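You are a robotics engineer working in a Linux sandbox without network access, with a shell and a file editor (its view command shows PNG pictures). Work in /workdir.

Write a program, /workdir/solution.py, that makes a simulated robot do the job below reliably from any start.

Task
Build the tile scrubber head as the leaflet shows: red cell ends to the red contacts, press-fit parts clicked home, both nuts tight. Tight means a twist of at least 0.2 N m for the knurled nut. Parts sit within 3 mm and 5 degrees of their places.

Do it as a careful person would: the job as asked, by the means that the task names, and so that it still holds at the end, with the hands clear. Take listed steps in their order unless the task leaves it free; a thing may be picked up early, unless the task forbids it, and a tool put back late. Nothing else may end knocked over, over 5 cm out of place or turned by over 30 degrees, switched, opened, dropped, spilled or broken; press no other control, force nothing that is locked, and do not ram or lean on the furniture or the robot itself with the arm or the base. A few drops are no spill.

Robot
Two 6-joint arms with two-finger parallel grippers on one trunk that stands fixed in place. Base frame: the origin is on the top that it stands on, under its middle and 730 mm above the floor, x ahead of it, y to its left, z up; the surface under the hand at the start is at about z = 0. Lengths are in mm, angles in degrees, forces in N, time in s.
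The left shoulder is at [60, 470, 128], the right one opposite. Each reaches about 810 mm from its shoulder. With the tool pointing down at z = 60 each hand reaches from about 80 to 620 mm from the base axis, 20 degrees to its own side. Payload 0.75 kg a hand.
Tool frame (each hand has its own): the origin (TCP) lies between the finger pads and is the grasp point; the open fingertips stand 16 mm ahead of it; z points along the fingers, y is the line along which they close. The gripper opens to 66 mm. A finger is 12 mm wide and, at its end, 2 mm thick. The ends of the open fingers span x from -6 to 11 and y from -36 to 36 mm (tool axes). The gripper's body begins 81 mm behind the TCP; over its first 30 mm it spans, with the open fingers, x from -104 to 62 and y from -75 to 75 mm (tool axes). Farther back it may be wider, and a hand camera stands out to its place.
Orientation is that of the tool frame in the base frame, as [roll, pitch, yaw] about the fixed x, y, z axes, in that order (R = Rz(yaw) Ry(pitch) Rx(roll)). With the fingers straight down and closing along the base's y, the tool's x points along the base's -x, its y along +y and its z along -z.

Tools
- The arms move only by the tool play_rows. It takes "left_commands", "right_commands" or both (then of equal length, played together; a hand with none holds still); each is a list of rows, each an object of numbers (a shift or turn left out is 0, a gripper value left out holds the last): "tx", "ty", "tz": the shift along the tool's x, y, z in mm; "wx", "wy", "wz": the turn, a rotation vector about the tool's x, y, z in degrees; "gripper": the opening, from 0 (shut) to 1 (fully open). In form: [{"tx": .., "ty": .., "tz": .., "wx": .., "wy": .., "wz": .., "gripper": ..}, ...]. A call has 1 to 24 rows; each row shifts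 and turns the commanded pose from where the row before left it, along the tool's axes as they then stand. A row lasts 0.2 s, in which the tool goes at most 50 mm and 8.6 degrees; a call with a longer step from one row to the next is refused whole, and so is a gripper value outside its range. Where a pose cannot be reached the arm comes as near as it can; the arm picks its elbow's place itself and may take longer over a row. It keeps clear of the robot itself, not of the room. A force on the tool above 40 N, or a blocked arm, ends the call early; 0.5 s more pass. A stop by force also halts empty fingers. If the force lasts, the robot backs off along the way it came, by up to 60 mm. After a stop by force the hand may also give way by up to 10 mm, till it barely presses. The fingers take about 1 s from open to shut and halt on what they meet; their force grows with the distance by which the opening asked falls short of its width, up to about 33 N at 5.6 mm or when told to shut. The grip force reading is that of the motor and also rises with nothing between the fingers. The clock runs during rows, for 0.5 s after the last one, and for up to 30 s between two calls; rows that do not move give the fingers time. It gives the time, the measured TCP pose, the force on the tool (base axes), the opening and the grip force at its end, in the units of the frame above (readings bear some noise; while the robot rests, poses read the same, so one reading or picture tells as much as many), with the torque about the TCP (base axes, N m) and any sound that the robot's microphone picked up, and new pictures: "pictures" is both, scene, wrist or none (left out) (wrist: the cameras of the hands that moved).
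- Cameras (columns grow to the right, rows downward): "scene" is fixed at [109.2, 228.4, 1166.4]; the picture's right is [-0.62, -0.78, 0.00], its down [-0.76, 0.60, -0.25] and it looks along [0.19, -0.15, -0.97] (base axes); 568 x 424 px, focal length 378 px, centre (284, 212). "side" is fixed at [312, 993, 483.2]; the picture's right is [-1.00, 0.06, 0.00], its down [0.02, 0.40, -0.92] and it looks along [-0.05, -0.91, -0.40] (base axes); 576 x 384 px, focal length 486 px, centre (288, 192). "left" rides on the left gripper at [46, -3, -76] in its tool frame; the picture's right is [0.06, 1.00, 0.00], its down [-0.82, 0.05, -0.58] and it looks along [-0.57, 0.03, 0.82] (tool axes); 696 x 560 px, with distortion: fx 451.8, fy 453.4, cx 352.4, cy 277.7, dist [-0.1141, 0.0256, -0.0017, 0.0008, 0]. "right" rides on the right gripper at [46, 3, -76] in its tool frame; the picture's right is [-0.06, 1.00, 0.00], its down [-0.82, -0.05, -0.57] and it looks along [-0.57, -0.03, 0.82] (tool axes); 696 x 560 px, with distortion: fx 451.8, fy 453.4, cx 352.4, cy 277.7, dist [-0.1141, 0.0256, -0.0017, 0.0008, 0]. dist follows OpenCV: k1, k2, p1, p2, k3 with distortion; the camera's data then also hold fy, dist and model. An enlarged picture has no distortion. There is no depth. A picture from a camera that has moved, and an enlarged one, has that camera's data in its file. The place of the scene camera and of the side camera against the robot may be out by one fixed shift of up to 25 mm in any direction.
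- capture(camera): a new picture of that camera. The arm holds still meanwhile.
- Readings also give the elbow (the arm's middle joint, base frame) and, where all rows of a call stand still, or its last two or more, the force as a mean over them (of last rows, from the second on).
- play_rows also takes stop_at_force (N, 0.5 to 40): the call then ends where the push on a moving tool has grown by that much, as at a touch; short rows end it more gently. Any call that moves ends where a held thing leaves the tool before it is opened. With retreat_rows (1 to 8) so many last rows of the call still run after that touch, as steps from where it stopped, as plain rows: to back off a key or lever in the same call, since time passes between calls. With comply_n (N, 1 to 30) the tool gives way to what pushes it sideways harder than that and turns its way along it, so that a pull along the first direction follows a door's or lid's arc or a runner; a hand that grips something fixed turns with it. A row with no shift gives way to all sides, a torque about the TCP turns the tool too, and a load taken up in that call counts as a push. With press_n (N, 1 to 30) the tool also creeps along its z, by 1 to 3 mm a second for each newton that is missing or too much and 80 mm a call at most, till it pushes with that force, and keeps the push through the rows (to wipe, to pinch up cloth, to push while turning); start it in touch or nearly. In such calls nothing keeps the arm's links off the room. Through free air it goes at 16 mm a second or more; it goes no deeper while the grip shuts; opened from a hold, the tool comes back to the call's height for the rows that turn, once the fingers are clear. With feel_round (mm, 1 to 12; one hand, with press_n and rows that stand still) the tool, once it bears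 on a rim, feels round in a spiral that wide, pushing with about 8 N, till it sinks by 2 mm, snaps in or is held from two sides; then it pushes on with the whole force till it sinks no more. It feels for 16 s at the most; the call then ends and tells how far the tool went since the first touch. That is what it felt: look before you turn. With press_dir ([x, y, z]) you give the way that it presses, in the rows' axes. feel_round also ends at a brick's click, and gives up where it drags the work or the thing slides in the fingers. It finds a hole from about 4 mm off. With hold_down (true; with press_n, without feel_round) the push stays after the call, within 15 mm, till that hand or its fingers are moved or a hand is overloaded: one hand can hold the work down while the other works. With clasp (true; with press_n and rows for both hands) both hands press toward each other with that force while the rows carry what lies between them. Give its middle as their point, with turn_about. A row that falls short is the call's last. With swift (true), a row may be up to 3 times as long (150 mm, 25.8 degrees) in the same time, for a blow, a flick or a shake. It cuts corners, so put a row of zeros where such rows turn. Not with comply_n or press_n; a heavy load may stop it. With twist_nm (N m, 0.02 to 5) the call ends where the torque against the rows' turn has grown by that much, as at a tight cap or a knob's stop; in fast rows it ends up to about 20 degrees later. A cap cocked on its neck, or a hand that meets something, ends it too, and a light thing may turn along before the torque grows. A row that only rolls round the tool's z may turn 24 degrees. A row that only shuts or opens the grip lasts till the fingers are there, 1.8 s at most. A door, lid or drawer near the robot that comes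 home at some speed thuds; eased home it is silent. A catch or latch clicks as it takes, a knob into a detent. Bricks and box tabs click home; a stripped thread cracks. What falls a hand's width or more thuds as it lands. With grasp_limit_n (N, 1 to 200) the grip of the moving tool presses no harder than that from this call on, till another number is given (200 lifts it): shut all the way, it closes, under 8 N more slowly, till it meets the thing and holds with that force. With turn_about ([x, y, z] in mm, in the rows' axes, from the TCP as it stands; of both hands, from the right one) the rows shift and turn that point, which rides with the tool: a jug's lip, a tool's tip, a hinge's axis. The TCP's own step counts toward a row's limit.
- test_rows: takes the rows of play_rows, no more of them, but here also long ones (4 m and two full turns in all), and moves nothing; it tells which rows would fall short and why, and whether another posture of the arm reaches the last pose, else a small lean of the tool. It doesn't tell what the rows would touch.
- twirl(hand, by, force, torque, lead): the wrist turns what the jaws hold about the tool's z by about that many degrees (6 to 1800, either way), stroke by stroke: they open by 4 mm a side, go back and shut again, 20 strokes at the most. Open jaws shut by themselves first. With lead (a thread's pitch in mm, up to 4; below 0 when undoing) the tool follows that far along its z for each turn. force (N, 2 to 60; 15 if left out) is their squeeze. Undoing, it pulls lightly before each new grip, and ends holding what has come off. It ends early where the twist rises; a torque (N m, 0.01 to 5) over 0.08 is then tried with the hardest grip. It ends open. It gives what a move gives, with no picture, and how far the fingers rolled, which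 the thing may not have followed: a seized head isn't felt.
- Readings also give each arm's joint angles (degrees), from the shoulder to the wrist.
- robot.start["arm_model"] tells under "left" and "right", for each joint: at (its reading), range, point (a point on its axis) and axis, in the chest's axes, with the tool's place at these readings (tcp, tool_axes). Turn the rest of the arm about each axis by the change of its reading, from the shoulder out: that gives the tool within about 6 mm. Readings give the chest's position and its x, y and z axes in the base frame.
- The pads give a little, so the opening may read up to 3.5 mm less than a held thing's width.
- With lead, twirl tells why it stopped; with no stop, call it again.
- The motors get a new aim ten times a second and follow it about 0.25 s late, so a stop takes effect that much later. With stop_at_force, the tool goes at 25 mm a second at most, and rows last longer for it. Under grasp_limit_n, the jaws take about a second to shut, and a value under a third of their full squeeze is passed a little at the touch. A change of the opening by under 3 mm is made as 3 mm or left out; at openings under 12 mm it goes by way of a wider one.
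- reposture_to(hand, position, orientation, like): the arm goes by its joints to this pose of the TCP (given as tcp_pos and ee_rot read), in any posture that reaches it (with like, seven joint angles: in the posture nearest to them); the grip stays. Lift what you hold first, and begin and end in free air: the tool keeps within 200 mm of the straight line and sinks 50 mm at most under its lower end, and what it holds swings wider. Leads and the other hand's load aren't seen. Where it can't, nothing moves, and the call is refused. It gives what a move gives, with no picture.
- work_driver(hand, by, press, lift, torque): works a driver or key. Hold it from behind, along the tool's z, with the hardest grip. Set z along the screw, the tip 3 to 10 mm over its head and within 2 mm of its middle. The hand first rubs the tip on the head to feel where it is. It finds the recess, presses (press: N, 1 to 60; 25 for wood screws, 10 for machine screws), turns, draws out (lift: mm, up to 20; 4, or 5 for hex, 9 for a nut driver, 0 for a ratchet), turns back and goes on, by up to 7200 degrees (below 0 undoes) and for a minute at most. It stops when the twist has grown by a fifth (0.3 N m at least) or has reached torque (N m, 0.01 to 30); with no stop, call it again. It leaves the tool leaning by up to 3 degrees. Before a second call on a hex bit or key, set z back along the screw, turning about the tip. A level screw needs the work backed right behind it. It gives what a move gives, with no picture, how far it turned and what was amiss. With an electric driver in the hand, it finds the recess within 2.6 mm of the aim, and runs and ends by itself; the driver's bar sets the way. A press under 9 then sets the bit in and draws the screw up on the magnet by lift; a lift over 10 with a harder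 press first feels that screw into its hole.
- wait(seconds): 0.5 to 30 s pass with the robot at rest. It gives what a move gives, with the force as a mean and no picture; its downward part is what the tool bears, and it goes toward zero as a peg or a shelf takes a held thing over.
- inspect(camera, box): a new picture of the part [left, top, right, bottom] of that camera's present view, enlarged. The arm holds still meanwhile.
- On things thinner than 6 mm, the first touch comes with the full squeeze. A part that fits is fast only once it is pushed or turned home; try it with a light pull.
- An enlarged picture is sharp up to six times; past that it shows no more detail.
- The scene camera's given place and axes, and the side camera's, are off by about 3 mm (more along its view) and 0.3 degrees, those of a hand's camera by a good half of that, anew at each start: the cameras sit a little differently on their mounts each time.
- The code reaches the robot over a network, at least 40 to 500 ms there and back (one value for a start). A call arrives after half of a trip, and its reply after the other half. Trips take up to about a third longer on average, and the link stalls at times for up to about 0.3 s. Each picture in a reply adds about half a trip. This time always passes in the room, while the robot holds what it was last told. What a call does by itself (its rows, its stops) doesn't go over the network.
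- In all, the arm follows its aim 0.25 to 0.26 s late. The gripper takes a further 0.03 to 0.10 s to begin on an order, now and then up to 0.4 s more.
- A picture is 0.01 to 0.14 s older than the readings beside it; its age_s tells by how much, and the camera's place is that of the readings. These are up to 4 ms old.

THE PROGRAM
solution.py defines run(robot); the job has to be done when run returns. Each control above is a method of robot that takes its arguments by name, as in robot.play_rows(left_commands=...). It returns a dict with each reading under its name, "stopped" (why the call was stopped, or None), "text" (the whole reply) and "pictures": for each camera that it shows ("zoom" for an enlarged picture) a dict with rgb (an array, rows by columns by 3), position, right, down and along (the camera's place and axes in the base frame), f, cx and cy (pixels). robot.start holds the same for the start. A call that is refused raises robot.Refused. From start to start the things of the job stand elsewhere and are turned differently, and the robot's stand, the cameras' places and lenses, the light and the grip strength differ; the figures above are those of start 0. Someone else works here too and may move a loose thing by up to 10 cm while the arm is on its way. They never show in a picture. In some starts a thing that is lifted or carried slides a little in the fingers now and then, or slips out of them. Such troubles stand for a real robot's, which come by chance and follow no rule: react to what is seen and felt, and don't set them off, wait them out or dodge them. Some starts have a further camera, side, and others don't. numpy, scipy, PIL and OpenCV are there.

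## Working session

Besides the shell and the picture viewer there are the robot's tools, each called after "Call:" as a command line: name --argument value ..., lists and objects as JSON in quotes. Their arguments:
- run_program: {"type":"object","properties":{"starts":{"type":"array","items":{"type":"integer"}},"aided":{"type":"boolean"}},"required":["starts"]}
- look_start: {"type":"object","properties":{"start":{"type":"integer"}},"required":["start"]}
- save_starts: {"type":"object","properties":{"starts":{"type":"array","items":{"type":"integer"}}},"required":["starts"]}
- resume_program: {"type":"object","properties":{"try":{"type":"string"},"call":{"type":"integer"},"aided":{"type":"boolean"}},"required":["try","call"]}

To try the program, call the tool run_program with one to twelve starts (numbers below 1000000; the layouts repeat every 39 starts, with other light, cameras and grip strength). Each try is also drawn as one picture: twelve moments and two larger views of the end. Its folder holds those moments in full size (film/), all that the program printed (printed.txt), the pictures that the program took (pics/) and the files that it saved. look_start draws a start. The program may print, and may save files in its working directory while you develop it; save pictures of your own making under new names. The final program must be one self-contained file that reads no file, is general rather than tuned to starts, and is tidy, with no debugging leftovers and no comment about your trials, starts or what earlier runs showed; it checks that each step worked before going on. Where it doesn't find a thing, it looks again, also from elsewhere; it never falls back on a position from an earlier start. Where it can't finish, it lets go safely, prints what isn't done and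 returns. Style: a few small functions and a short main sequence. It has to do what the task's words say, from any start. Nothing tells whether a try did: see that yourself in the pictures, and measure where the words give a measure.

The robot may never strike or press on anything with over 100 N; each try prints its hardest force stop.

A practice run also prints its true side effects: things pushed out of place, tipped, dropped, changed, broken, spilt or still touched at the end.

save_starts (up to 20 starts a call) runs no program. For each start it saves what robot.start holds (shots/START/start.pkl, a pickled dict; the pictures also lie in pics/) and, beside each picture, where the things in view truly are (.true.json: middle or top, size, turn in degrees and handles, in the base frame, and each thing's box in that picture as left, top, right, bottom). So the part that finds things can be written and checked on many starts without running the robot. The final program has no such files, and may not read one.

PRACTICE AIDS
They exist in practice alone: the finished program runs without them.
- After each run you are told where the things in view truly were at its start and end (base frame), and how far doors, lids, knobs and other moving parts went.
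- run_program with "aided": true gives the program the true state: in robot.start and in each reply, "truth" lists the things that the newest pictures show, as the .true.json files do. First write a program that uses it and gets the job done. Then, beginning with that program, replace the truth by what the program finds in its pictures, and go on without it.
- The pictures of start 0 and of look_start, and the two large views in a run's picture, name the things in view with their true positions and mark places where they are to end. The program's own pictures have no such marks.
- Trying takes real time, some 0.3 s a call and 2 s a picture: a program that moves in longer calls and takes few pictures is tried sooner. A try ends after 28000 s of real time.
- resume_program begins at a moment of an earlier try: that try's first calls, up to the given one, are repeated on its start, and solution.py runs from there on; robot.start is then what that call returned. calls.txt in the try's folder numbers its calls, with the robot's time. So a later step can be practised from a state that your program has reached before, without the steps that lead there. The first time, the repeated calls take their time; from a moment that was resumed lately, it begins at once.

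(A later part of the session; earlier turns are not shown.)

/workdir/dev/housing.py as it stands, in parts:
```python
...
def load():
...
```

```bash
cd /workdir; cat src/a_geom.py | head -60; ls runs | tail -30
```

```text
"""Builds the tile scrubber head with two soft arms, guided by model fits in the camera pictures."""
import collections
import functools
import itertools
import math

import cv2
import numpy as np
from scipy.optimize import linear_sum_assignment
from scipy.spatial import ConvexHull, cKDTree
from scipy.spatial.transform import Rotation

# ---------------------------------------------------------------- poses and arm kinematics

UP = np.array([0.0, 0.0, 1.0])
SIDE = {"left": -1, "right": 1}
UPPER_ARM, ELBOW_OFFSET, FOREARM, WRIST_TO_TCP = 300.0, 60.0, 300.0, 200.0


def turn(vector):
    """Rotation matrix of a rotation vector in degrees."""
    return cv2.Rodrigues(np.radians(np.asarray(vector, float)))[0]


def turn_of(rotation):
    """Rotation vector, in degrees, of a rotation matrix."""
    return Rotation.from_matrix(rotation[:3, :3]).as_rotvec(degrees=True)


def rx(angle):
    return turn([angle, 0, 0])


def ry(angle):
    return turn([0, angle, 0])


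def rz(angle):
    return turn([0, 0, angle])


def frame(position=(0, 0, 0), rotation=np.eye(3)):
    pose = np.eye(4)
    pose[:3, :3], pose[:3, 3] = rotation, position
    return pose


def inv(pose):
    return frame(-pose[:3, :3].T @ pose[:3, 3], pose[:3, :3].T)


def apply(pose, points):
    return np.asarray(points, float) @ pose[:3, :3].T + pose[:3, 3]


def shifted(pose, shift):
    return frame(pose[:3, 3] + shift, pose[:3, :3])


def nudged(pose, step):
008_start0
008_start9
009_start0
009_start9
010_start0
010_start1
010_start2
010_start3
010_start4
010_start5
010_start6
010_start7
010_start8
010_start9
011_start0
011_start1
011_start2
011_start3
011_start5
011_start8
011_start9
012_start0
012_start1
012_start13
012_start2
012_start3
012_start6
012_start7
012_start8
012_start9
```

```bash
cd /workdir && sed -n 60,121p src/a_geom.py; grep -n "class Group" -A25 src/b_shape.py | head -50; wc -l runs/012*/trace.txt; grep -h PART runs/012_start0/trace.txt | head -30
```

```text
def nudged(pose, step):
    """The pose after a shift and a turn about its own origin, both along the outer axes."""
    return frame(pose[:3, 3] + step[:3], turn(step[3:]) @ pose[:3, :3])


def gap(pose, goal):
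    """The step that `nudged` needs to bring pose to goal."""
    return np.r_[goal[:3, 3] - pose[:3, 3], turn_of(goal[:3, :3] @ pose[:3, :3].T)]


def norm(vector):
    return np.linalg.norm(vector, axis=-1)


def unit(vector):
    return vector / np.maximum(norm(vector), 1e-9)[..., None]


def tilt_of(pose):
    return math.degrees(math.acos(np.clip(pose[2, 2], -1, 1)))


def shoulder(hand):
    return np.array([60.0, -470.0 * SIDE[hand], 128.0])


def forward(hand, joints):
    """Tool pose, and a point and the direction of each joint's axis."""
    side, rotation, point = SIDE[hand], np.eye(3), shoulder(hand)
    spin, bend = np.array([0.0, 0.0, side]), np.array([0.0, 1.0, 0.0])
    links = [(spin, (0, 0, 0)), (bend, (ELBOW_OFFSET, 0, UPPER_ARM)), (bend, (0, 0, FOREARM)),
             (spin, (0, 0, 0)), (bend, (0, 0, 0)), (spin, (0, 0, WRIST_TO_TCP))]
    points, axes = [], []
    for angle, (axis, link) in zip(joints, links):
        points.append(point)
        axes.append(rotation @ axis)
        rotation = rotation @ turn(axis * angle)
        point = point + rotation @ link
    return frame(point, rotation), np.array(points), np.array(axes)


def jacobian(hand, joints, point):
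    """Shift (mm) and turn (degrees) of a point that rides with the tool, for one degree of each joint."""
    _, points, axes = forward(hand, joints)
    return np.vstack([np.radians(np.cross(axes, point - points)).T, axes.T])


def inverse(hand, poses):
    """Joint angles for tool poses, with the elbow up and the wrist bent down; out of reach, the arm is nearly stretched."""
    side = SIDE[hand]
    x, y, z = np.moveaxis(poses[..., :3, 3] - WRIST_TO_TCP * poses[..., :3, 2] - shoulder(hand), -1, 0)
    upper, crank = math.hypot(UPPER_ARM, ELBOW_OFFSET), math.atan2(ELBOW_OFFSET, UPPER_ARM)
    cosine = (x * x + y * y + z * z - upper ** 2 - FOREARM ** 2) / (2 * upper * FOREARM)
    bend, heading = np.arccos(np.clip(cosine, -0.99, 0.99)), np.arctan2(y, x)
    lean = np.arctan2(np.hypot(x, y), z) - np.arctan2(FOREARM * np.sin(bend), upper + FOREARM * np.cos(bend)) - crank
    pitch = lean + bend + crank
    across = np.stack([-np.sin(heading), np.cos(heading), 0 * heading], -1)
    along = np.stack([np.cos(heading) * np.sin(pitch), np.sin(heading) * np.sin(pitch), np.cos(pitch)], -1)
    wrist = np.stack([np.cross(across, along), across, along], -2) @ poses[..., :3, :3]
    return np.degrees(np.stack([
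        side * heading, lean, bend + crank, side * np.arctan2(wrist[..., 1, 2], wrist[..., 0, 2]),
        np.arccos(np.clip(wrist[..., 2, 2], -1, 1)), side * np.arctan2(wrist[..., 2, 1], -wrist[..., 2, 0])], -1))
115:class Group:
116-    """Several placed shapes that are fitted as one."""
117-
118-    def __init__(self, pieces):
119-        self.pieces, self.spacing = pieces, 2.5
120-        self.solids = [apply(pose, solid) for shape, pose in pieces for solid in shape.solids]
121-
122-    def hides(self, eye, points, margin=-0.3):
123-        hidden = np.zeros(len(points), bool)
124-        for shape, pose in self.pieces:
125-            back = inv(pose)
126-            hidden[~hidden] = shape.hides(apply(back, eye), apply(back, points[~hidden]), margin)
127-        return hidden
128-
129-    def candidates(self, eye):
130-        found = [(shape.candidates(apply(inv(pose), eye)), pose) for shape, pose in self.pieces]
131-        return np.vstack([np.c_[apply(pose, e[:, :3]), e[:, 3:6] @ pose[:3, :3].T, e[:, 6]] for e, pose in found])
132-
133-
134-def circle(radius, z, at, count):
135-    angles = np.arange(count) * 2 * math.pi / count
136-    return np.c_[at[0] + radius * np.cos(angles), at[1] + radius * np.sin(angles), np.full(count, float(z))]
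137-
138-
139-def rectangle(size, at=(0, 0)):
140-    return np.array([[-1, -1], [1, -1], [1, 1], [-1, 1]]) * np.asarray(size) / 2 + at
   179 runs/012_start0/trace.txt
   186 runs/012_start1/trace.txt
   107 runs/012_start13/trace.txt
   156 runs/012_start2/trace.txt
   143 runs/012_start3/trace.txt
    98 runs/012_start6/trace.txt
    70 runs/012_start7/trace.txt
   149 runs/012_start8/trace.txt
   141 runs/012_start9/trace.txt
  1229 total
  27   69.2 PART sole plate [ 0.   0.  59.4] cpu 14
  48   94.8 PART sole plate [ 0.   0.  59.4] cpu 23
  85  155.9 PART knurled nut [-56.    0.   62.4] cpu 44
 123  298.4 PART knurled nut [56.   0.  62.4] cpu 48
```

```bash
cd /workdir && for s in 0 1 2 3 6 7 8 9 13; do echo "== $s"; grep -E "PART|SETBACK|GAVE|END|SEATED|STOPPED" runs/012_start$s/trace.txt | cut -c1-110 | head -24; done | head -150
```

```text
== 0
  27   69.2 PART sole plate [ 0.   0.  59.4] cpu 14
  31   83.5 SETBACK in approach the part is not where it was seen
  48   94.8 PART sole plate [ 0.   0.  59.4] cpu 23
  68  144.5 SETBACK in approach the part is not where it was seen
  68  144.5 GAVE UP the part is not where it was seen
  85  155.9 PART knurled nut [-56.    0.   62.4] cpu 44
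 103  219.3   SEATED s0.72 [ 0.3 -0.1  7.   0.7  0.3 -0. ]
 105  230.6   SEATED s0.72 [ 0.2 -0.1  6.   0.8  0.3  0. ]
 107  239.9   SEATED s0.70 [ 0.2 -0.1  5.1  0.7  0.3 -0. ]
 109  249.7   SEATED s0.24 [-0.2  0.   1.7  0.6 -0.9 -0. ]
 111  259.5   SEATED s0.24 [-0.1  0.1  0.8  0.2 -1.2 -0. ]
 113  268.2   SEATED s0.68 [ 0.1 -0.1  2.5  0.7  0.1  0. ]
 115  277.6   SEATED s0.68 [ 0.2 -0.2  1.9  0.6  0.  -0. ]
 116  281.4 STOPPED stopped in row 7 (right hand): the torque grew by the amount asked; the commanded pose is 
 117  283.8   SEATED s0.17 [ 0.   0.1  1.  -0.7  0.5 -0. ]
 118  285.4 STOPPED stopped in row 1 (right hand): the force on the tool passed its limit at 40 N (the reading
 120  292.6 STOPPED stopped in row 15 (right hand): the held thing left the tool; the commanded pose is now th
 121  295.5   SEATED s0.68 [-0.  -0.1  1.6  0.3  0.2  0. ]
 123  298.4 PART knurled nut [56.   0.  62.4] cpu 48
 146  363.7   SEATED s0.64 [-0.1 -0.1  6.9  0.4 -0.3 -0. ]
 148  375.3   SEATED s0.64 [-0.2 -0.1  6.1  0.   0.   0. ]
 149  380.4 STOPPED stopped in row 12 (left hand): the arm was blocked (hand on something outside); the comman
 150  383.3   SEATED s0.64 [-0.  -0.   5.9  0.3 -0.1 -0. ]
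 152  393.8   SEATED s0.63 [-0.   0.   5.   0.3  0.  -0. ]
== 1
  25   58.6 PART sole plate [ 0.   0.  59.4] cpu 13
  29   70.5 SETBACK in pick the part has moved
  46   81.1 PART sole plate [ 0.   0.  59.4] cpu 24
  49  101.0 SETBACK in pick the part has moved
  49  101.0 GAVE UP the part has moved
  66  111.3 PART knurled nut [-56.    0.   62.4] cpu 33
  83  183.6 SETBACK in approach the part is not seen the same way twice
 100  196.5 PART knurled nut [-56.    0.   62.4] cpu 49
 128  289.5   SEATED s0.69 [ 0.1  0.2  7.1 -0.2 -0.1  0. ]
 130  300.3   SEATED s0.70 [ 0.1  0.2  6.3 -0.  -0.1  0. ]
 132  309.9   SEATED s0.69 [ 0.1  0.1  5.3  0.2 -0.1 -0. ]
 134  321.1   SEATED s0.22 [ 0.1  0.   1.3 -0.7  0.9 -0. ]
 136  330.3   SEATED s0.23 [ 0.  -0.1  0.8  0.8  0.4 -0. ]
 138  339.5   SEATED s0.68 [ 0.1  0.1  2.8  0.2 -0.   0. ]
 140  348.5   SEATED s0.66 [ 0.2  0.1  2.1 -0.1 -0.1  0. ]
 141  352.0 STOPPED stopped in row 6 (right hand): the torque grew by the amount asked; the commanded pose is 
 142  354.6   SEATED s0.18 [-0.   0.1 -0.1 -1.2 -0.4 -0. ]
 143  356.7 STOPPED stopped in row 3 (right hand): the held thing left the tool; the commanded pose is now the
 153  370.1 STOPPED stopped in row 4 (right hand): the held thing left the tool; the commanded pose is now the
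 159  379.9   SEATED s0.73 [ 0.   0.1  2.  -0.   1.  -0. ]
 161  382.6 PART knurled nut [56.   0.  62.4] cpu 55
 178  428.1   SEATED s0.76 [-0.1  0.   7.6  0.2  0.8 -0. ]
 180  438.7   SEATED s0.75 [-0.1  0.1  6.7 -0.1  0.9  0. ]
 182  449.0   SEATED s0.23 [ 0.   0.   3.6 -0.7 -0.5  0. ]
== 2
  22   59.9 PART idler gear [ 0.  18.  42.6] cpu 13
  25   71.5 SETBACK in approach the part is not where it was seen
  38   82.9 PART idler gear [ 0.  18.  42.6] cpu 23
  53  133.8   SEATED s0.48 [-0.3  0.6  2.  -0.  -0.   0. ]
  53  133.8 PART idler gear [  0.  -18.   42.6] cpu 25
  87  241.6   SEATED s0.45 [-0.3  0.7  1.6 -0.1  0.1 -0. ]
  87  241.6 PART knurled nut [-56.    0.   62.4] cpu 48
 131  361.8   SEATED s0.54 [ 0.  -0.1  7.5  0.6  0.5  0. ]
 133  373.7   SEATED s0.48 [ 0.1  0.1  5.5 -1.2  0.3  0. ]
 135  383.6   SEATED s0.45 [-0.1  0.1  4.4 -1.2  0.5  0. ]
 137  394.4   SEATED s0.16 [ 0.1 -0.1  1.4  0.4  0.4 -0. ]
 139  405.5   SEATED s0.19 [ 0.   0.   1.1 -0.5  0.4  0. ]
 141  414.7   SEATED s0.43 [ 0.   0.1  1.8 -1.2  0.3  0. ]
 142  417.2 STOPPED stopped in row 3 (left hand): the torque grew by the amount asked; the commanded pose is n
 143  419.1   SEATED s0.52 [ 0.1  0.1  1.6 -1.5 -0.1  0. ]
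 144  423.4 STOPPED stopped in row 4 (left hand): the torque grew by the amount asked; the commanded pose is n
 145  425.3   SEATED s0.50 [ 0.1  0.1  1.5 -1.4 -0.4  0. ]
 146  428.2 STOPPED stopped in row 3 (left hand): the torque grew by the amount asked; the commanded pose is n
 147  429.7   SEATED s0.53 [ 0.1  0.1  1.4 -1.1 -0.5  0. ]
 148  432.5 STOPPED stopped in row 5 (left hand): the torque grew by the amount asked; the commanded pose is n
 149  435.2   SEATED s0.53 [ 0.1 -0.   1.3 -0.4 -0.4 -0. ]
 153  447.9 END cpu 59 wall 1734 [[[-0.11, -2.23, -0.94, -0.15, -0.09, -0.25], [0.17, 0.09, 0.08, 0.1, 0.15, 0
== 3
  25   59.5 PART fuse [44.  78.  27.5] cpu 13
  82  224.7   SEATED s0.77 [ 0.1  0.4 -0.3 -0.3 -0.4  0.3]
  82  224.7 PART control module [ 44.  -55.   27.5] cpu 22
 105  288.8 SETBACK in enter the part does not go into its seat
 107  292.9 PART control module [ 44.  -55.   27.5] cpu 24
 114  307.1   SEATED s0.77 [-0.  -0.5 -0.8 -1.  -0.3 -0.5]
 115  311.0 END cpu 25 wall 1543 [[[-0.15, -2.26, -0.74, -0.18, -0.18, -0.16], [0.11, -0.37, 0.03, 0.12, 0.11,
== 6
  22   68.1 PART fuse [44.  78.  27.5] cpu 13
  60  182.4   SEATED s0.77 [-0.  -1.3 -2.2 -1.1 -0.  -0.6]
  60  182.4 PART cell [-43.   87.5  38.8] cpu 18
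  72  212.7   SEATED s0.66 [-0.1 -0.2  0.8 -0.2 -0.   0.3]
  72  212.7 PART idler gear [ 0.  18.  42.6] cpu 19
  74  220.3 SETBACK in pick the part has moved
  86  231.0 PART idler gear [ 0.  18.  42.6] cpu 27
  88  253.3 SETBACK in pick the part has moved
  88  253.3 GAVE UP the part has moved
 100  264.3 END cpu 36 wall 937 [[[-0.12, -2.4, -0.62, -0.06, -0.27, -0.19], [0.19, -0.43, 0.25, 0.09, 0.1, 0.
== 7
  23   70.8 PART drive gear [ 0.  60.  42.6] cpu 13
  25   80.1 SETBACK in approach the part is not where it was seen
  39   90.9 PART drive gear [ 0.  60.  42.6] cpu 22
  49  144.3   SEATED s0.64 [ 0.2  0.1  2.5  0.3 -0.1  0. ]
  49  144.3 PART drive gear [  0.  -60.   42.6] cpu 24
  62  183.9 SETBACK in press_home the part does not go home
  64  189.3 PART drive gear [  0.  -60.   42.6] cpu 25
  68  202.5 SETBACK in press_home the part does not go home
  68  202.5 GAVE UP the part does not go home
  70  210.9 END cpu 26 wall 740 [[[-0.17, -2.42, -0.64, -0.16, -0.22, -0.09], [0.12, -0.89, -0.02, 0.18, 0.28,
== 8
  26   62.0 PART drive gear [ 0.  60.  42.6] cpu 13
  40  101.7   SEATED s0.56 [ 0.4 -0.4  2.4  0.5 -0.1  0. ]
  40  101.7 PART drive gear [  0.  -60.   42.6] cpu 14
  51  130.8   SEATED s0.57 [-0.   0.5  2.3  0.1 -0.1 -0. ]
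  51  130.8 PART sole plate [ 0.   0.  59.4] cpu 16
  54  138.9 SETBACK in pick the part has moved
  69  148.7 PART sole plate [ 0.   0.  59.4] cpu 27
  72  171.1 SETBACK in pick the part has moved
  72  171.1 GAVE UP the part has moved
  87  181.0 PART driving disc [  0.  -60.   64.4] cpu 37
 105  240.6   SEATED s0.20 [ -0.5  -1.1 -12.    5.8   2.3   0. ]
 105  240.6 PART brush ring [  0.  -60.   67.4] cpu 41
 121  280.7   SEATED s0.25 [  0.7   1.6 -12.9   0.5   0.1  -0. ]
 121  280.7 PART brush lock [  0.  -60.   80.3] cpu 45
 124  293.9 SETBACK in approach no hand can take the part where it lies
 139  302.6 PART brush lock [  0.  -60.   80.3] cpu 55
 140  320.2 SETBACK in approach no hand can take the part where it lies
 140  320.2 GAVE UP no hand can take the part where it lies
 155  328.8 END cpu 65 wall 1184 [[[-0.16, -2.33, -0.56, -0.17, -0.43, -0.16], [0.17, -0.35, -0.06, 0.17, 0.26
== 9
  23   63.4 PART motor [26.9 18.   7.5] cpu 13
  27   82.9 SETBACK in approach the part is not where it was seen
  40   95.3 PART motor [26.9 18.   7.5] cpu 24
  59  148.7 STOPPED stopped in row 1 (left hand): the force on the tool passed its limit at 46 N (the readings
  59  148.7 SETBACK in set_fingers stopped in row 1 (left hand): the force on the tool passed its limit at 46 
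  59  148.7 GAVE UP stopped in row 1 (left hand): the force on the tool passed its limit at 46 N (the readings
  72  162.9 PART idler gear [ 0.  18.  42.6] cpu 46
  80  198.2 SETBACK in pick the fingers missed the part
  93  210.5 PART idler gear [ 0.  18.  42.6] cpu 56
 104  258.0   SEATED s0.57 [-0.4  0.5  1.6  0.2 -0.5 -0. ]
 104  258.0 PART idler gear [  0.  -18.   42.6] cpu 59
 114  285.9   SEATED s0.55 [-0.2  0.5  1.5  0.1 -0.5 -0. ]
 114  285.9 PART pinion [26.9 18.  42.6] cpu 61
 127  318.9 STOPPED stopped in row 3 (left hand): the force on the tool passed its limit at 40 N (the readings
 127  318.9 SETBACK in dip stopped in row 3 (left hand): the force on the tool passed its limit at 40 N (the r
 129  323.6 PART pinion [26.9 18.  42.6] cpu 64
 137  343.2   SEATED s0.24 [ -0.7   7.1 -23.5   3.4   3.7   0. ]
 139  353.8 END cpu 68 wall 1240 [[[-0.25, -2.31, -0.64, -0.14, -0.17, -0.28], [0.11, -0.23, 0.05, 0.14, 0.17,
== 13
  26   72.5 PART motor [26.9 18.   7.5] cpu 15
  44  128.9 STOPPED stopped in row 10 (right hand): the held thing left the tool; the commanded pose is now th
  44  128.9 SETBACK in line_up stopped in row 10 (right hand): the held thing left the tool; the commanded pos
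  61  143.8 PART motor [26.9 18.   7.5] cpu 29
  63  172.3 SETBACK in approach the part is not where it was seen
  63  172.3 GAVE UP the part is not where it was seen
  80  184.8 PART cell [-43.   87.5  38.8] cpu 45
```

```bash
cd /workdir && sed -n '/PART knurled nut \[-56/,$p' runs/012_start0/trace.txt | cut -c1-215 | sed -n 1,75p; python3 - <<'E'
import pickle
L=pickle.load(open('/workdir/runs/012_start0/log.pkl','rb'))
for i in (115,117,119): print(i+1,L['calls'][i][2]['stopped'][:600])
print(L['calls'][115][2].keys())
E
```

```text
  85  155.9 PART knurled nut [-56.    0.   62.4] cpu 44
  86  175.0   sight knurled nut True T m1.46 s0.78 tilt 0 [-155.2 -171.3    7.2] moved [1.6 2.2 0.2] arm [-0.7 -1.5 -3.6 -0.5  0.3  0. ]
  86  175.0  grip right w26 tooltilt 8 q [ 58.   7. 120.   0.  49. -36.]
  87  177.6   sight knurled nut True  m1.49 s0.71 tilt 0 [-153.2 -170.3    6.9] moved [ 2.1  1.  -0.3] arm [ 0.1  0.2  0.9  0.1 -0.1 -0. ]
  89  180.9   fingers 0 -> 24.6 tip [-152.9 -168.4    5.4]
  90  183.1   hold s0.69 slid [-0.4 -0.1  1.   0.3 -0.3 -0. ] at [-153.5 -171.    18.5] ax [-0.1  0.3] F [ -1.2  -1.8 -10.4] w24.6
  90  183.1  place SEAT tooltilt 7 q [ 59.  43.  48.   0.  87. -48.]
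  91  186.4   register True s0.72 [-0.1  2.1  4.9  0.2 -0.4 -0.8]
  91  186.4   hold s0.65 slid [ 0.3  0.  -0.4  0.1  0.2 -0. ] at [-57.1   2.   92.7] ax [-1.2 -1. ] F [ -5.4 -11.2  -0.7] w24.6
  92  188.7   stroke from [-1.3  1.8 11.4] to [ 0.5 -1.6 -3.2] [-0.6  0.4  0.2]
  92  188.7   register True s0.68 [-0.3  0.3  0.5 -0.1 -0.  -0.1]
  92  188.7   hold s0.69 slid [ 0.2  0.  -0.2 -0.   0.3  0. ] at [-55.6  -1.3  78.9] ax [0.  0.5] F [ -7.3 -11.   -1.7] w24.6
  93  191.0   stroke from [ 0.3 -1.5 -2.5] to [-0.4 -0.8 -4.2] [-0.8  0.7  0.1]
  93  191.0   register True s0.69 [-0.3  0.4  0.3  0.  -0.  -0. ]
  93  191.0   hold s0.68 slid [ 0.  -0.  -0.1  0.  -0.1 -0. ] at [-56.5  -0.1  77.5] ax [0.4 0.3] F [ -9.  -15.1  -2.2] w24.6
  93  191.0  lined up h 1.2
  94  193.0   dip 5.2 push 2 went [ 0.7 -0.  -6.7]
  94  193.0   register True s0.68 [-0.  -0.1  0.1 -0.1 -0.1 -0.1]
  94  193.0   hold s0.69 slid [-0.3 -0.1  0.4  0.2 -0.8 -0. ] at [-56.   -0.2  70.5] ax [ 0.6 -0. ] F [-4.  -7.   1.9] w24.6
  95  194.7   dip 2.0 push 3 went [-0.1 -0.1 -0.6]
  95  194.7   register True s0.67 [ 0.   0.1  0.4  0.  -0.1 -0. ]
  95  194.7   hold s0.69 slid [-0.1 -0.   0.1  0.1 -0.3 -0. ] at [-56.1  -0.1  70.2] ax [ 0.6 -0.3] F [-13.5 -20.1  -0.6] w24.6
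  96  197.1   let go 36 w35.6
  97  201.4   register True s0.57 [ 0.1  1.   2.4  0.4 -0.1 -0.4]
  98  203.3   stroke from [ 0.9 -0.1 14.6] to [ 1.1 -0.7 -0.3] [ 0.1 -0.2 -0.1]
  99  205.3   stroke from [ 1.1 -0.7 -0.3] to [ 0.2 -0.4 -1.8] [0.  0.  0.1]
 100  207.2   stroke from [ 0.2 -0.4 -1.8] to [ 0.5  0.  -2. ] [ 0.1 -0.2  0.1]
 101  209.2   stroke from [ 0.5  0.  -2. ] to [-0.4 -1.2 -5.4] [-0.3  0.   0.1]
 102  215.3   roll 300 (24, 0, 1.7) {'grasp_limit_n': 12, 'twist_nm': 0.15} J6 149.6 aim 150.3 tip [-55.9  -2.9  69.3] w24.5 M [-0.24, 0.06, 0.05] F [2.5, 3.9, 5.4] 9.9
 103  219.3   roll -300 (24, 36) {'look': True, 'grasp_limit_n': 200} J6 -149.5 aim -150.0 tip [-56.3  -1.8  68.9] w35.6 M [-0.15, -0.02, -0.07] F [-3.5, -7.9, 0.1] 0.0
 103  219.3   register True s0.52 [-0.   0.7  1.6  0.3 -0.  -0.4]
 103  219.3   SEATED s0.72 [ 0.3 -0.1  7.   0.7  0.3 -0. ]
 104  226.6   roll 300 (24, 0, 1.7) {'grasp_limit_n': 12, 'twist_nm': 0.15} J6 149.2 aim 150.0 tip [-55.8  -2.3  68. ] w24.5 M [-0.08, -0.02, -0.01] F [3.6, 6.9, 8.1] 9.2
 105  230.6   roll -300 (24, 36) {'look': True, 'grasp_limit_n': 200} J6 -149.9 aim -150.0 tip [-56.1  -1.1  66.3] w35.6 M [0.23, -0.22, 0.02] F [-1.7, -1.9, -0.5] 0.0
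 105  230.6   register True s0.53 [ 0.1  0.8  1.2  0.3 -0.  -0.3]
 105  230.6   SEATED s0.72 [ 0.2 -0.1  6.   0.8  0.3  0. ]
 106  235.9   roll 300 (24, 0, 1.7) {'grasp_limit_n': 12, 'twist_nm': 0.15} J6 149.2 aim 150.0 tip [-55.7  -1.6  66.4] w24.4 M [0.26, -0.18, 0.04] F [-8.5, -17.9, 0.3] 9.2
 107  239.9   roll -300 (24, 36) {'look': True, 'grasp_limit_n': 200} J6 -149.7 aim -150.0 tip [-55.6  -1.1  66. ] w36.4 M [0.23, -0.21, 0.0] F [-2.8, -5.2, -0.5] 0.0
 107  239.9   register True s0.51 [ 0.2  1.   0.9  0.3 -0.1 -0.3]
 107  239.9   SEATED s0.70 [ 0.2 -0.1  5.1  0.7  0.3 -0. ]
 108  245.8   roll 300 (24, 0, 1.7) {'grasp_limit_n': 12, 'twist_nm': 0.15} J6 149.6 aim 150.0 tip [-55.9  -1.5  63.1] w24.4 M [0.11, -0.1, 0.05] F [-5.5, -10.0, 0.1] 10.1
 109  249.7   roll -300 (24, 36) {'look': True, 'grasp_limit_n': 200} J6 -149.8 aim -150.0 tip [-56.6  -1.3  62.5] w36.4 M [0.1, -0.04, -0.03] F [-4.2, -6.5, -1.3] 0.0
 109  249.7   register True s0.50 [ 0.3  1.2  1.   0.3 -0.1 -0.3]
 109  249.7   SEATED s0.24 [-0.2  0.   1.7  0.6 -0.9 -0. ]
 110  255.5   roll 300 (24, 0, np.float64(1.0173826519438907)) {'grasp_limit_n': 12, 'twist_nm': 0.15} J6 149.8 aim 150.0 tip [-55.5  -1.4  62.4] w24.4 M [0.21, -0.16, 0.05] F [-3.5, -6.7, -0.7] 9.7
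 111  259.5   roll -300 (24, 36) {'look': True, 'grasp_limit_n': 200} J6 -149.7 aim -150.0 tip [-55.8  -1.5  62. ] w36.4 M [-0.29, 0.07, -0.05] F [2.8, 4.2, 2.1] 0.0
 111  259.5   register True s0.50 [ 0.1  1.   0.9  0.2 -0.1 -0.3]
 111  259.5   SEATED s0.24 [-0.1  0.1  0.8  0.2 -1.2 -0. ]
 112  264.2   roll 300 (24, 0, np.float64(0.0)) {'grasp_limit_n': 12, 'twist_nm': 0.15} J6 149.3 aim 150.0 tip [-55.8  -1.4  61.9] w24.4 M [-0.27, 0.31, 0.0] F [4.9, 7.7, 4.5] 9.5
 113  268.2   roll -300 (24, 36) {'look': True, 'grasp_limit_n': 200} J6 -149.8 aim -150.0 tip [-55.9  -1.7  61. ] w36.4 M [0.23, -0.13, 0.0] F [-3.8, -7.4, -1.7] 0.0
 113  268.2   register True s0.52 [ 0.   0.9  0.6  0.2 -0.1 -0.3]
 113  268.2   SEATED s0.68 [ 0.1 -0.1  2.5  0.7  0.1  0. ]
 114  273.4   roll 300 (24, 0, np.float64(0.0)) {'grasp_limit_n': 12, 'twist_nm': 0.15} J6 149.7 aim 150.0 tip [-55.8  -1.2  60.7] w24.4 M [0.16, 0.09, 0.09] F [-1.2, -2.2, 0.8] 10.1
 115  277.6   roll -300 (24, 36) {'look': True, 'grasp_limit_n': 200} J6 -149.9 aim -150.0 tip [-55.9  -1.4  60.3] w36.4 M [-0.09, -0.05, -0.01] F [0.8, 1.3, 0.6] 0.1
 115  277.6   register True s0.51 [ 0.1  0.8  0.7  0.2 -0.1 -0.2]
 115  277.6   SEATED s0.68 [ 0.2 -0.2  1.9  0.6  0.  -0. ]
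 116  281.4 STOPPED stopped in row 7 (right hand): the torque grew by the amount asked; the commanded pose is now the measured one
 116  281.4   roll 300 (24, 0, np.float64(0.0)) {'grasp_limit_n': 12, 'twist_nm': 0.15} J6 -35.8 aim -35.8 tip [-55.3  -8.4  60.3] w22.4 M [0.28, -0.12, -0.14] F [-7.3, -14.1, -2.4] 9.3
 117  283.8   roll -114 (24, 36) {'look': True, 'grasp_limit_n': 200} J6 -149.8 aim -150.0 tip [-51.4  -3.5  61.6] w37.2 M [-0.04, -0.07, -0.31] F [5.2, 8.2, -1.2] 3.5
 117  283.8   register False  [0. 0. 0. 0. 0. 0.]
 117  283.8   SEATED s0.17 [ 0.   0.1  1.  -0.7  0.5 -0. ]
 118  285.4 STOPPED stopped in row 1 (right hand): the force on the tool passed its limit at 40 N (the readings are from after the stop); the commanded pose is now the measured one
 118  285.4   roll 66 (3, 0) {'twist_nm': 0.33} J6 -150.0 aim -150.0 tip [-49.7   0.6  62.8] w21.8 M [0.41, -0.12, -0.04] F [17.0, 24.5, 7.9] 0.6
 118  285.4 TEXT stopped in row 1 (right hand): the force on the tool passed its limit at 40 N (the readings are from after the stop); the commanded pose is now the measured one
 119  286.9   roll 0 (24, 36) {} J6 -149.6 aim -150.0 tip [-54.5   3.6  62.7] w35.7 M [0.23, -0.24, 0.05] F [-5.3, -9.0, -3.5] 0.0
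 120  292.6 STOPPED stopped in row 15 (right hand): the held thing left the tool; the commanded pose is now the measured one
 120  292.6   roll 30 (1.5, 0) {'twist_nm': 0.33} J6 -129.5 aim -129.5 tip [-44.2   2.6  64.8] w0.0 M [-0.24, 0.1, -0.1] F [3.1, 5.1, -0.3] 25.9
 121  295.5   let go 36 w36.0
 121  295.5   register True s0.58 [ 0.4  0.9  0.3  0.1 -0.3 -0.4]
 121  295.5   SEATED s0.68 [-0.  -0.1  1.6  0.3  0.2  0. ]
 123  298.4 PART knurled nut [56.   0.  62.4] cpu 48
 125  307.6   sight knurled nut True T m1.59 s0.78 tilt 0 [ -2.7 432.1   7.2] moved [-1.1 -1.8  0.2] arm [-0.6 -0.8 -2.   0.1  0.2 -0.1]
 125  307.6  grip left w26 tooltilt 15 q [  -2.   11.  116.   13.   62. -131.]
 126  310.1   sight knurled nut True  m1.52 s0.69 tilt 0 [ -2.6 431.    7. ] moved [ 0.1 -1.2 -0.1] arm [ 0.  -0.  -0.1 -0.  -0.  -0. ]
 128  313.0   fingers 0 -> 24.1 tip [ -3.8 429.8   4.3]
116 stopped in row 7 (right hand): the torque grew by the amount asked; the commanded pose is now the measured one
118 stopped in row 1 (right hand): the force on the tool passed its limit at 40 N (the readings are from after the stop); the commanded pose is now the measured one
120 stopped in row 15 (right hand): the held thing left the tool; the commanded pose is now the measured one
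dict_keys(['stopped', 'text', 'time', 'left_tcp_pos', 'left_ee_rot', 'left_contact_force', 'left_moment', 'left_gripper_width', 'left_finger_force', 'left_joint angles', 'left_elbow', 'right_tcp_pos', 'right_ee_rot', 'right_contact_force', 'right_moment', 'right_gripper_width', 'right_finger_force', 'right_joint angles', 'right_elbow', "right joints allow a turn about the tool's z of", 'chest position', 'chest axes', 'stopped in row 7 (right hand)', 'truth', 'pictures'])
```

```bash
cd /workdir && python3 - <<'E' | cut -c1-260 | head -30
import pickle,glob
for f in sorted(glob.glob('runs/01[12]_*/log.pkl')):
    L=pickle.load(open(f,'rb'))
    for i,(n,k,r) in enumerate(L['calls']):
        s=r.get('stopped')
        if s and 'nothing' in s:
            rows=k.get('left_commands') or k.get('right_commands') or []
            print(f[5:16],i+1,n,len(rows),[x.get('gripper') for x in rows if 'gripper' in x],s[:130], 'NEXT',L['calls'][i+1][2].get('stopped') if i+1<len(L['calls']) else '')
E
cat dev/lib.py dev/tsight.py dev/ed.py; grep -n "paint\|\.cover\b" src/*.py dev/*.py | cut -c1-140
```

```text
011_start5/ 82 twirl 0 [] the grip shut on nothing NEXT None
011_start5/ 84 twirl 0 [] the jaws are shut, and hold nothing NEXT None
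011_start5/ 86 twirl 0 [] the jaws are shut, and hold nothing NEXT None
011_start5/ 88 twirl 0 [] the jaws are shut, and hold nothing NEXT None
011_start5/ 90 twirl 0 [] the jaws are shut, and hold nothing NEXT None
011_start5/ 92 twirl 0 [] the jaws are shut, and hold nothing NEXT None
011_start5/ 94 twirl 0 [] the jaws are shut, and hold nothing NEXT None
011_start5/ 96 twirl 0 [] the jaws are shut, and hold nothing NEXT None
import glob,pickle,sys,time
for f in sorted(glob.glob('/workdir/src/[a-y]_*.py')): exec(compile(open(f).read(),f,'exec'))
np.set_printoptions(precision=2,suppress=True,linewidth=200)
def rpose(r,h): return frame(r[h+'_tcp_pos'],Rotation.from_euler('xyz',r[h+'_ee_rot'],degrees=True).as_matrix())
def draw(view,items,k=1,gamma=.65,im=None):
    if im is None: im=(255*(view.rgb[:,:,::-1]/255.)**gamma).astype(np.uint8); im=cv2.resize(im,None,fx=k,fy=k,interpolation=cv2.INTER_CUBIC)
    for it in items:
        shape,pose=it[:2];col=it[2] if len(it)>2 else (255,0,255)
        _,e=view.visible_edges(shape,pose)
        for p in view.pixels(apply(pose,e[:,:3])): cv2.circle(im,tuple(((p+.5)*k*16-8).astype(int)),14,col,-1,cv2.LINE_AA,4)
    return im
def sheet(ims,cols,name='/workdir/tmp/a.png',size=None):
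    if size is None: size=ims[0].shape[1::-1]
    ims=[cv2.resize(i,size,interpolation=cv2.INTER_AREA) for i in ims]
    while len(ims)%cols: ims.append(ims[0]*0)
    cv2.imwrite(name,np.vstack([np.hstack(ims[i:i+cols]) for i in range(0,len(ims),cols)]))
__name__='x'
exec(open('/workdir/dev/ev.py').read())
TN={'cell':'battery cell'}
for name in sys.argv[1:]:
    R=Run(name)
    for e in R.events:
        if e['tag']!='sight' or not e['thorough']: continue
        n,P=e['items'][0];K=KINDS[n];v=R.view(e);prior=e['prior'];m0=apply(prior,K.middle)
        floor=Terrain([(BOARD,np.eye(4)),*R.assembly(e).pieces,*[(PLATE.rough,p) for k,p in e['loose'] if k=='sole plate']])
        like=v.likeness(K.colours);t0=time.time()
        fits={'track':track(v,K,like,prior[None],12 if e['thorough'] else 6,firmness(3,3))};t1=time.time()
        if e['thorough']: fits['recog']=recognise(v,K,like,m0,floor)
        else: fits['searc']=search(v,K,like,prior[None],4.,firmness(2.5,2.5),1)
        if fits['recog'].score<.45: fits['edges']=recognise(v,K,like,m0,floor,track)
        out=''
        for k,f in fits.items():
            m=apply(f.pose,K.middle);t=R.true(e,TN.get(n,n),m)
            d=norm(t['at']-m) if t else 99
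            out+=' | %s m%.2f s%.2f c%.2f d%2.0f t%3.0f'%(k,f.merit,f.score,getattr(f,'cover',0),min(d,99),tilt_of(f.pose))
        if abs(fits['track'].merit-fits['recog'].merit)>.2 or fits['recog'].score<.5: print('%-7s%4d %-8s%s%s'%(name,e['call'],n[-7:],'T' if e['thorough'] else ' ',' ' if e['ok'] else 'X'),out,'true',t and t['tilt'],'%.1f %.1f'%(t1-t0,time.time()-t1),flush=True)
def edit(p,*pairs):
    p='/workdir/'+p;s=open(p).read()
    for a,b in pairs:
        assert s.count(a)==1,(a,s.count(a));s=s.replace(a,b)
    open(p,'w').write(s)
def swap(p,start,end,new):
    p='/workdir/'+p;s=open(p).read();i=s.index(start);j=s.index(end,i+1) if end else len(s)
    open(p,'w').write(s[:i]+new+s[j:])
src/c_view.py:78:            self.paint(like, shape, pose, 0)
src/c_view.py:81:    def paint(self, canvas, shape, pose, value):
src/e_find.py:109:        fit.cover = share
src/e_find.py:168:        view.paint(like, shape, pose, -1)
```

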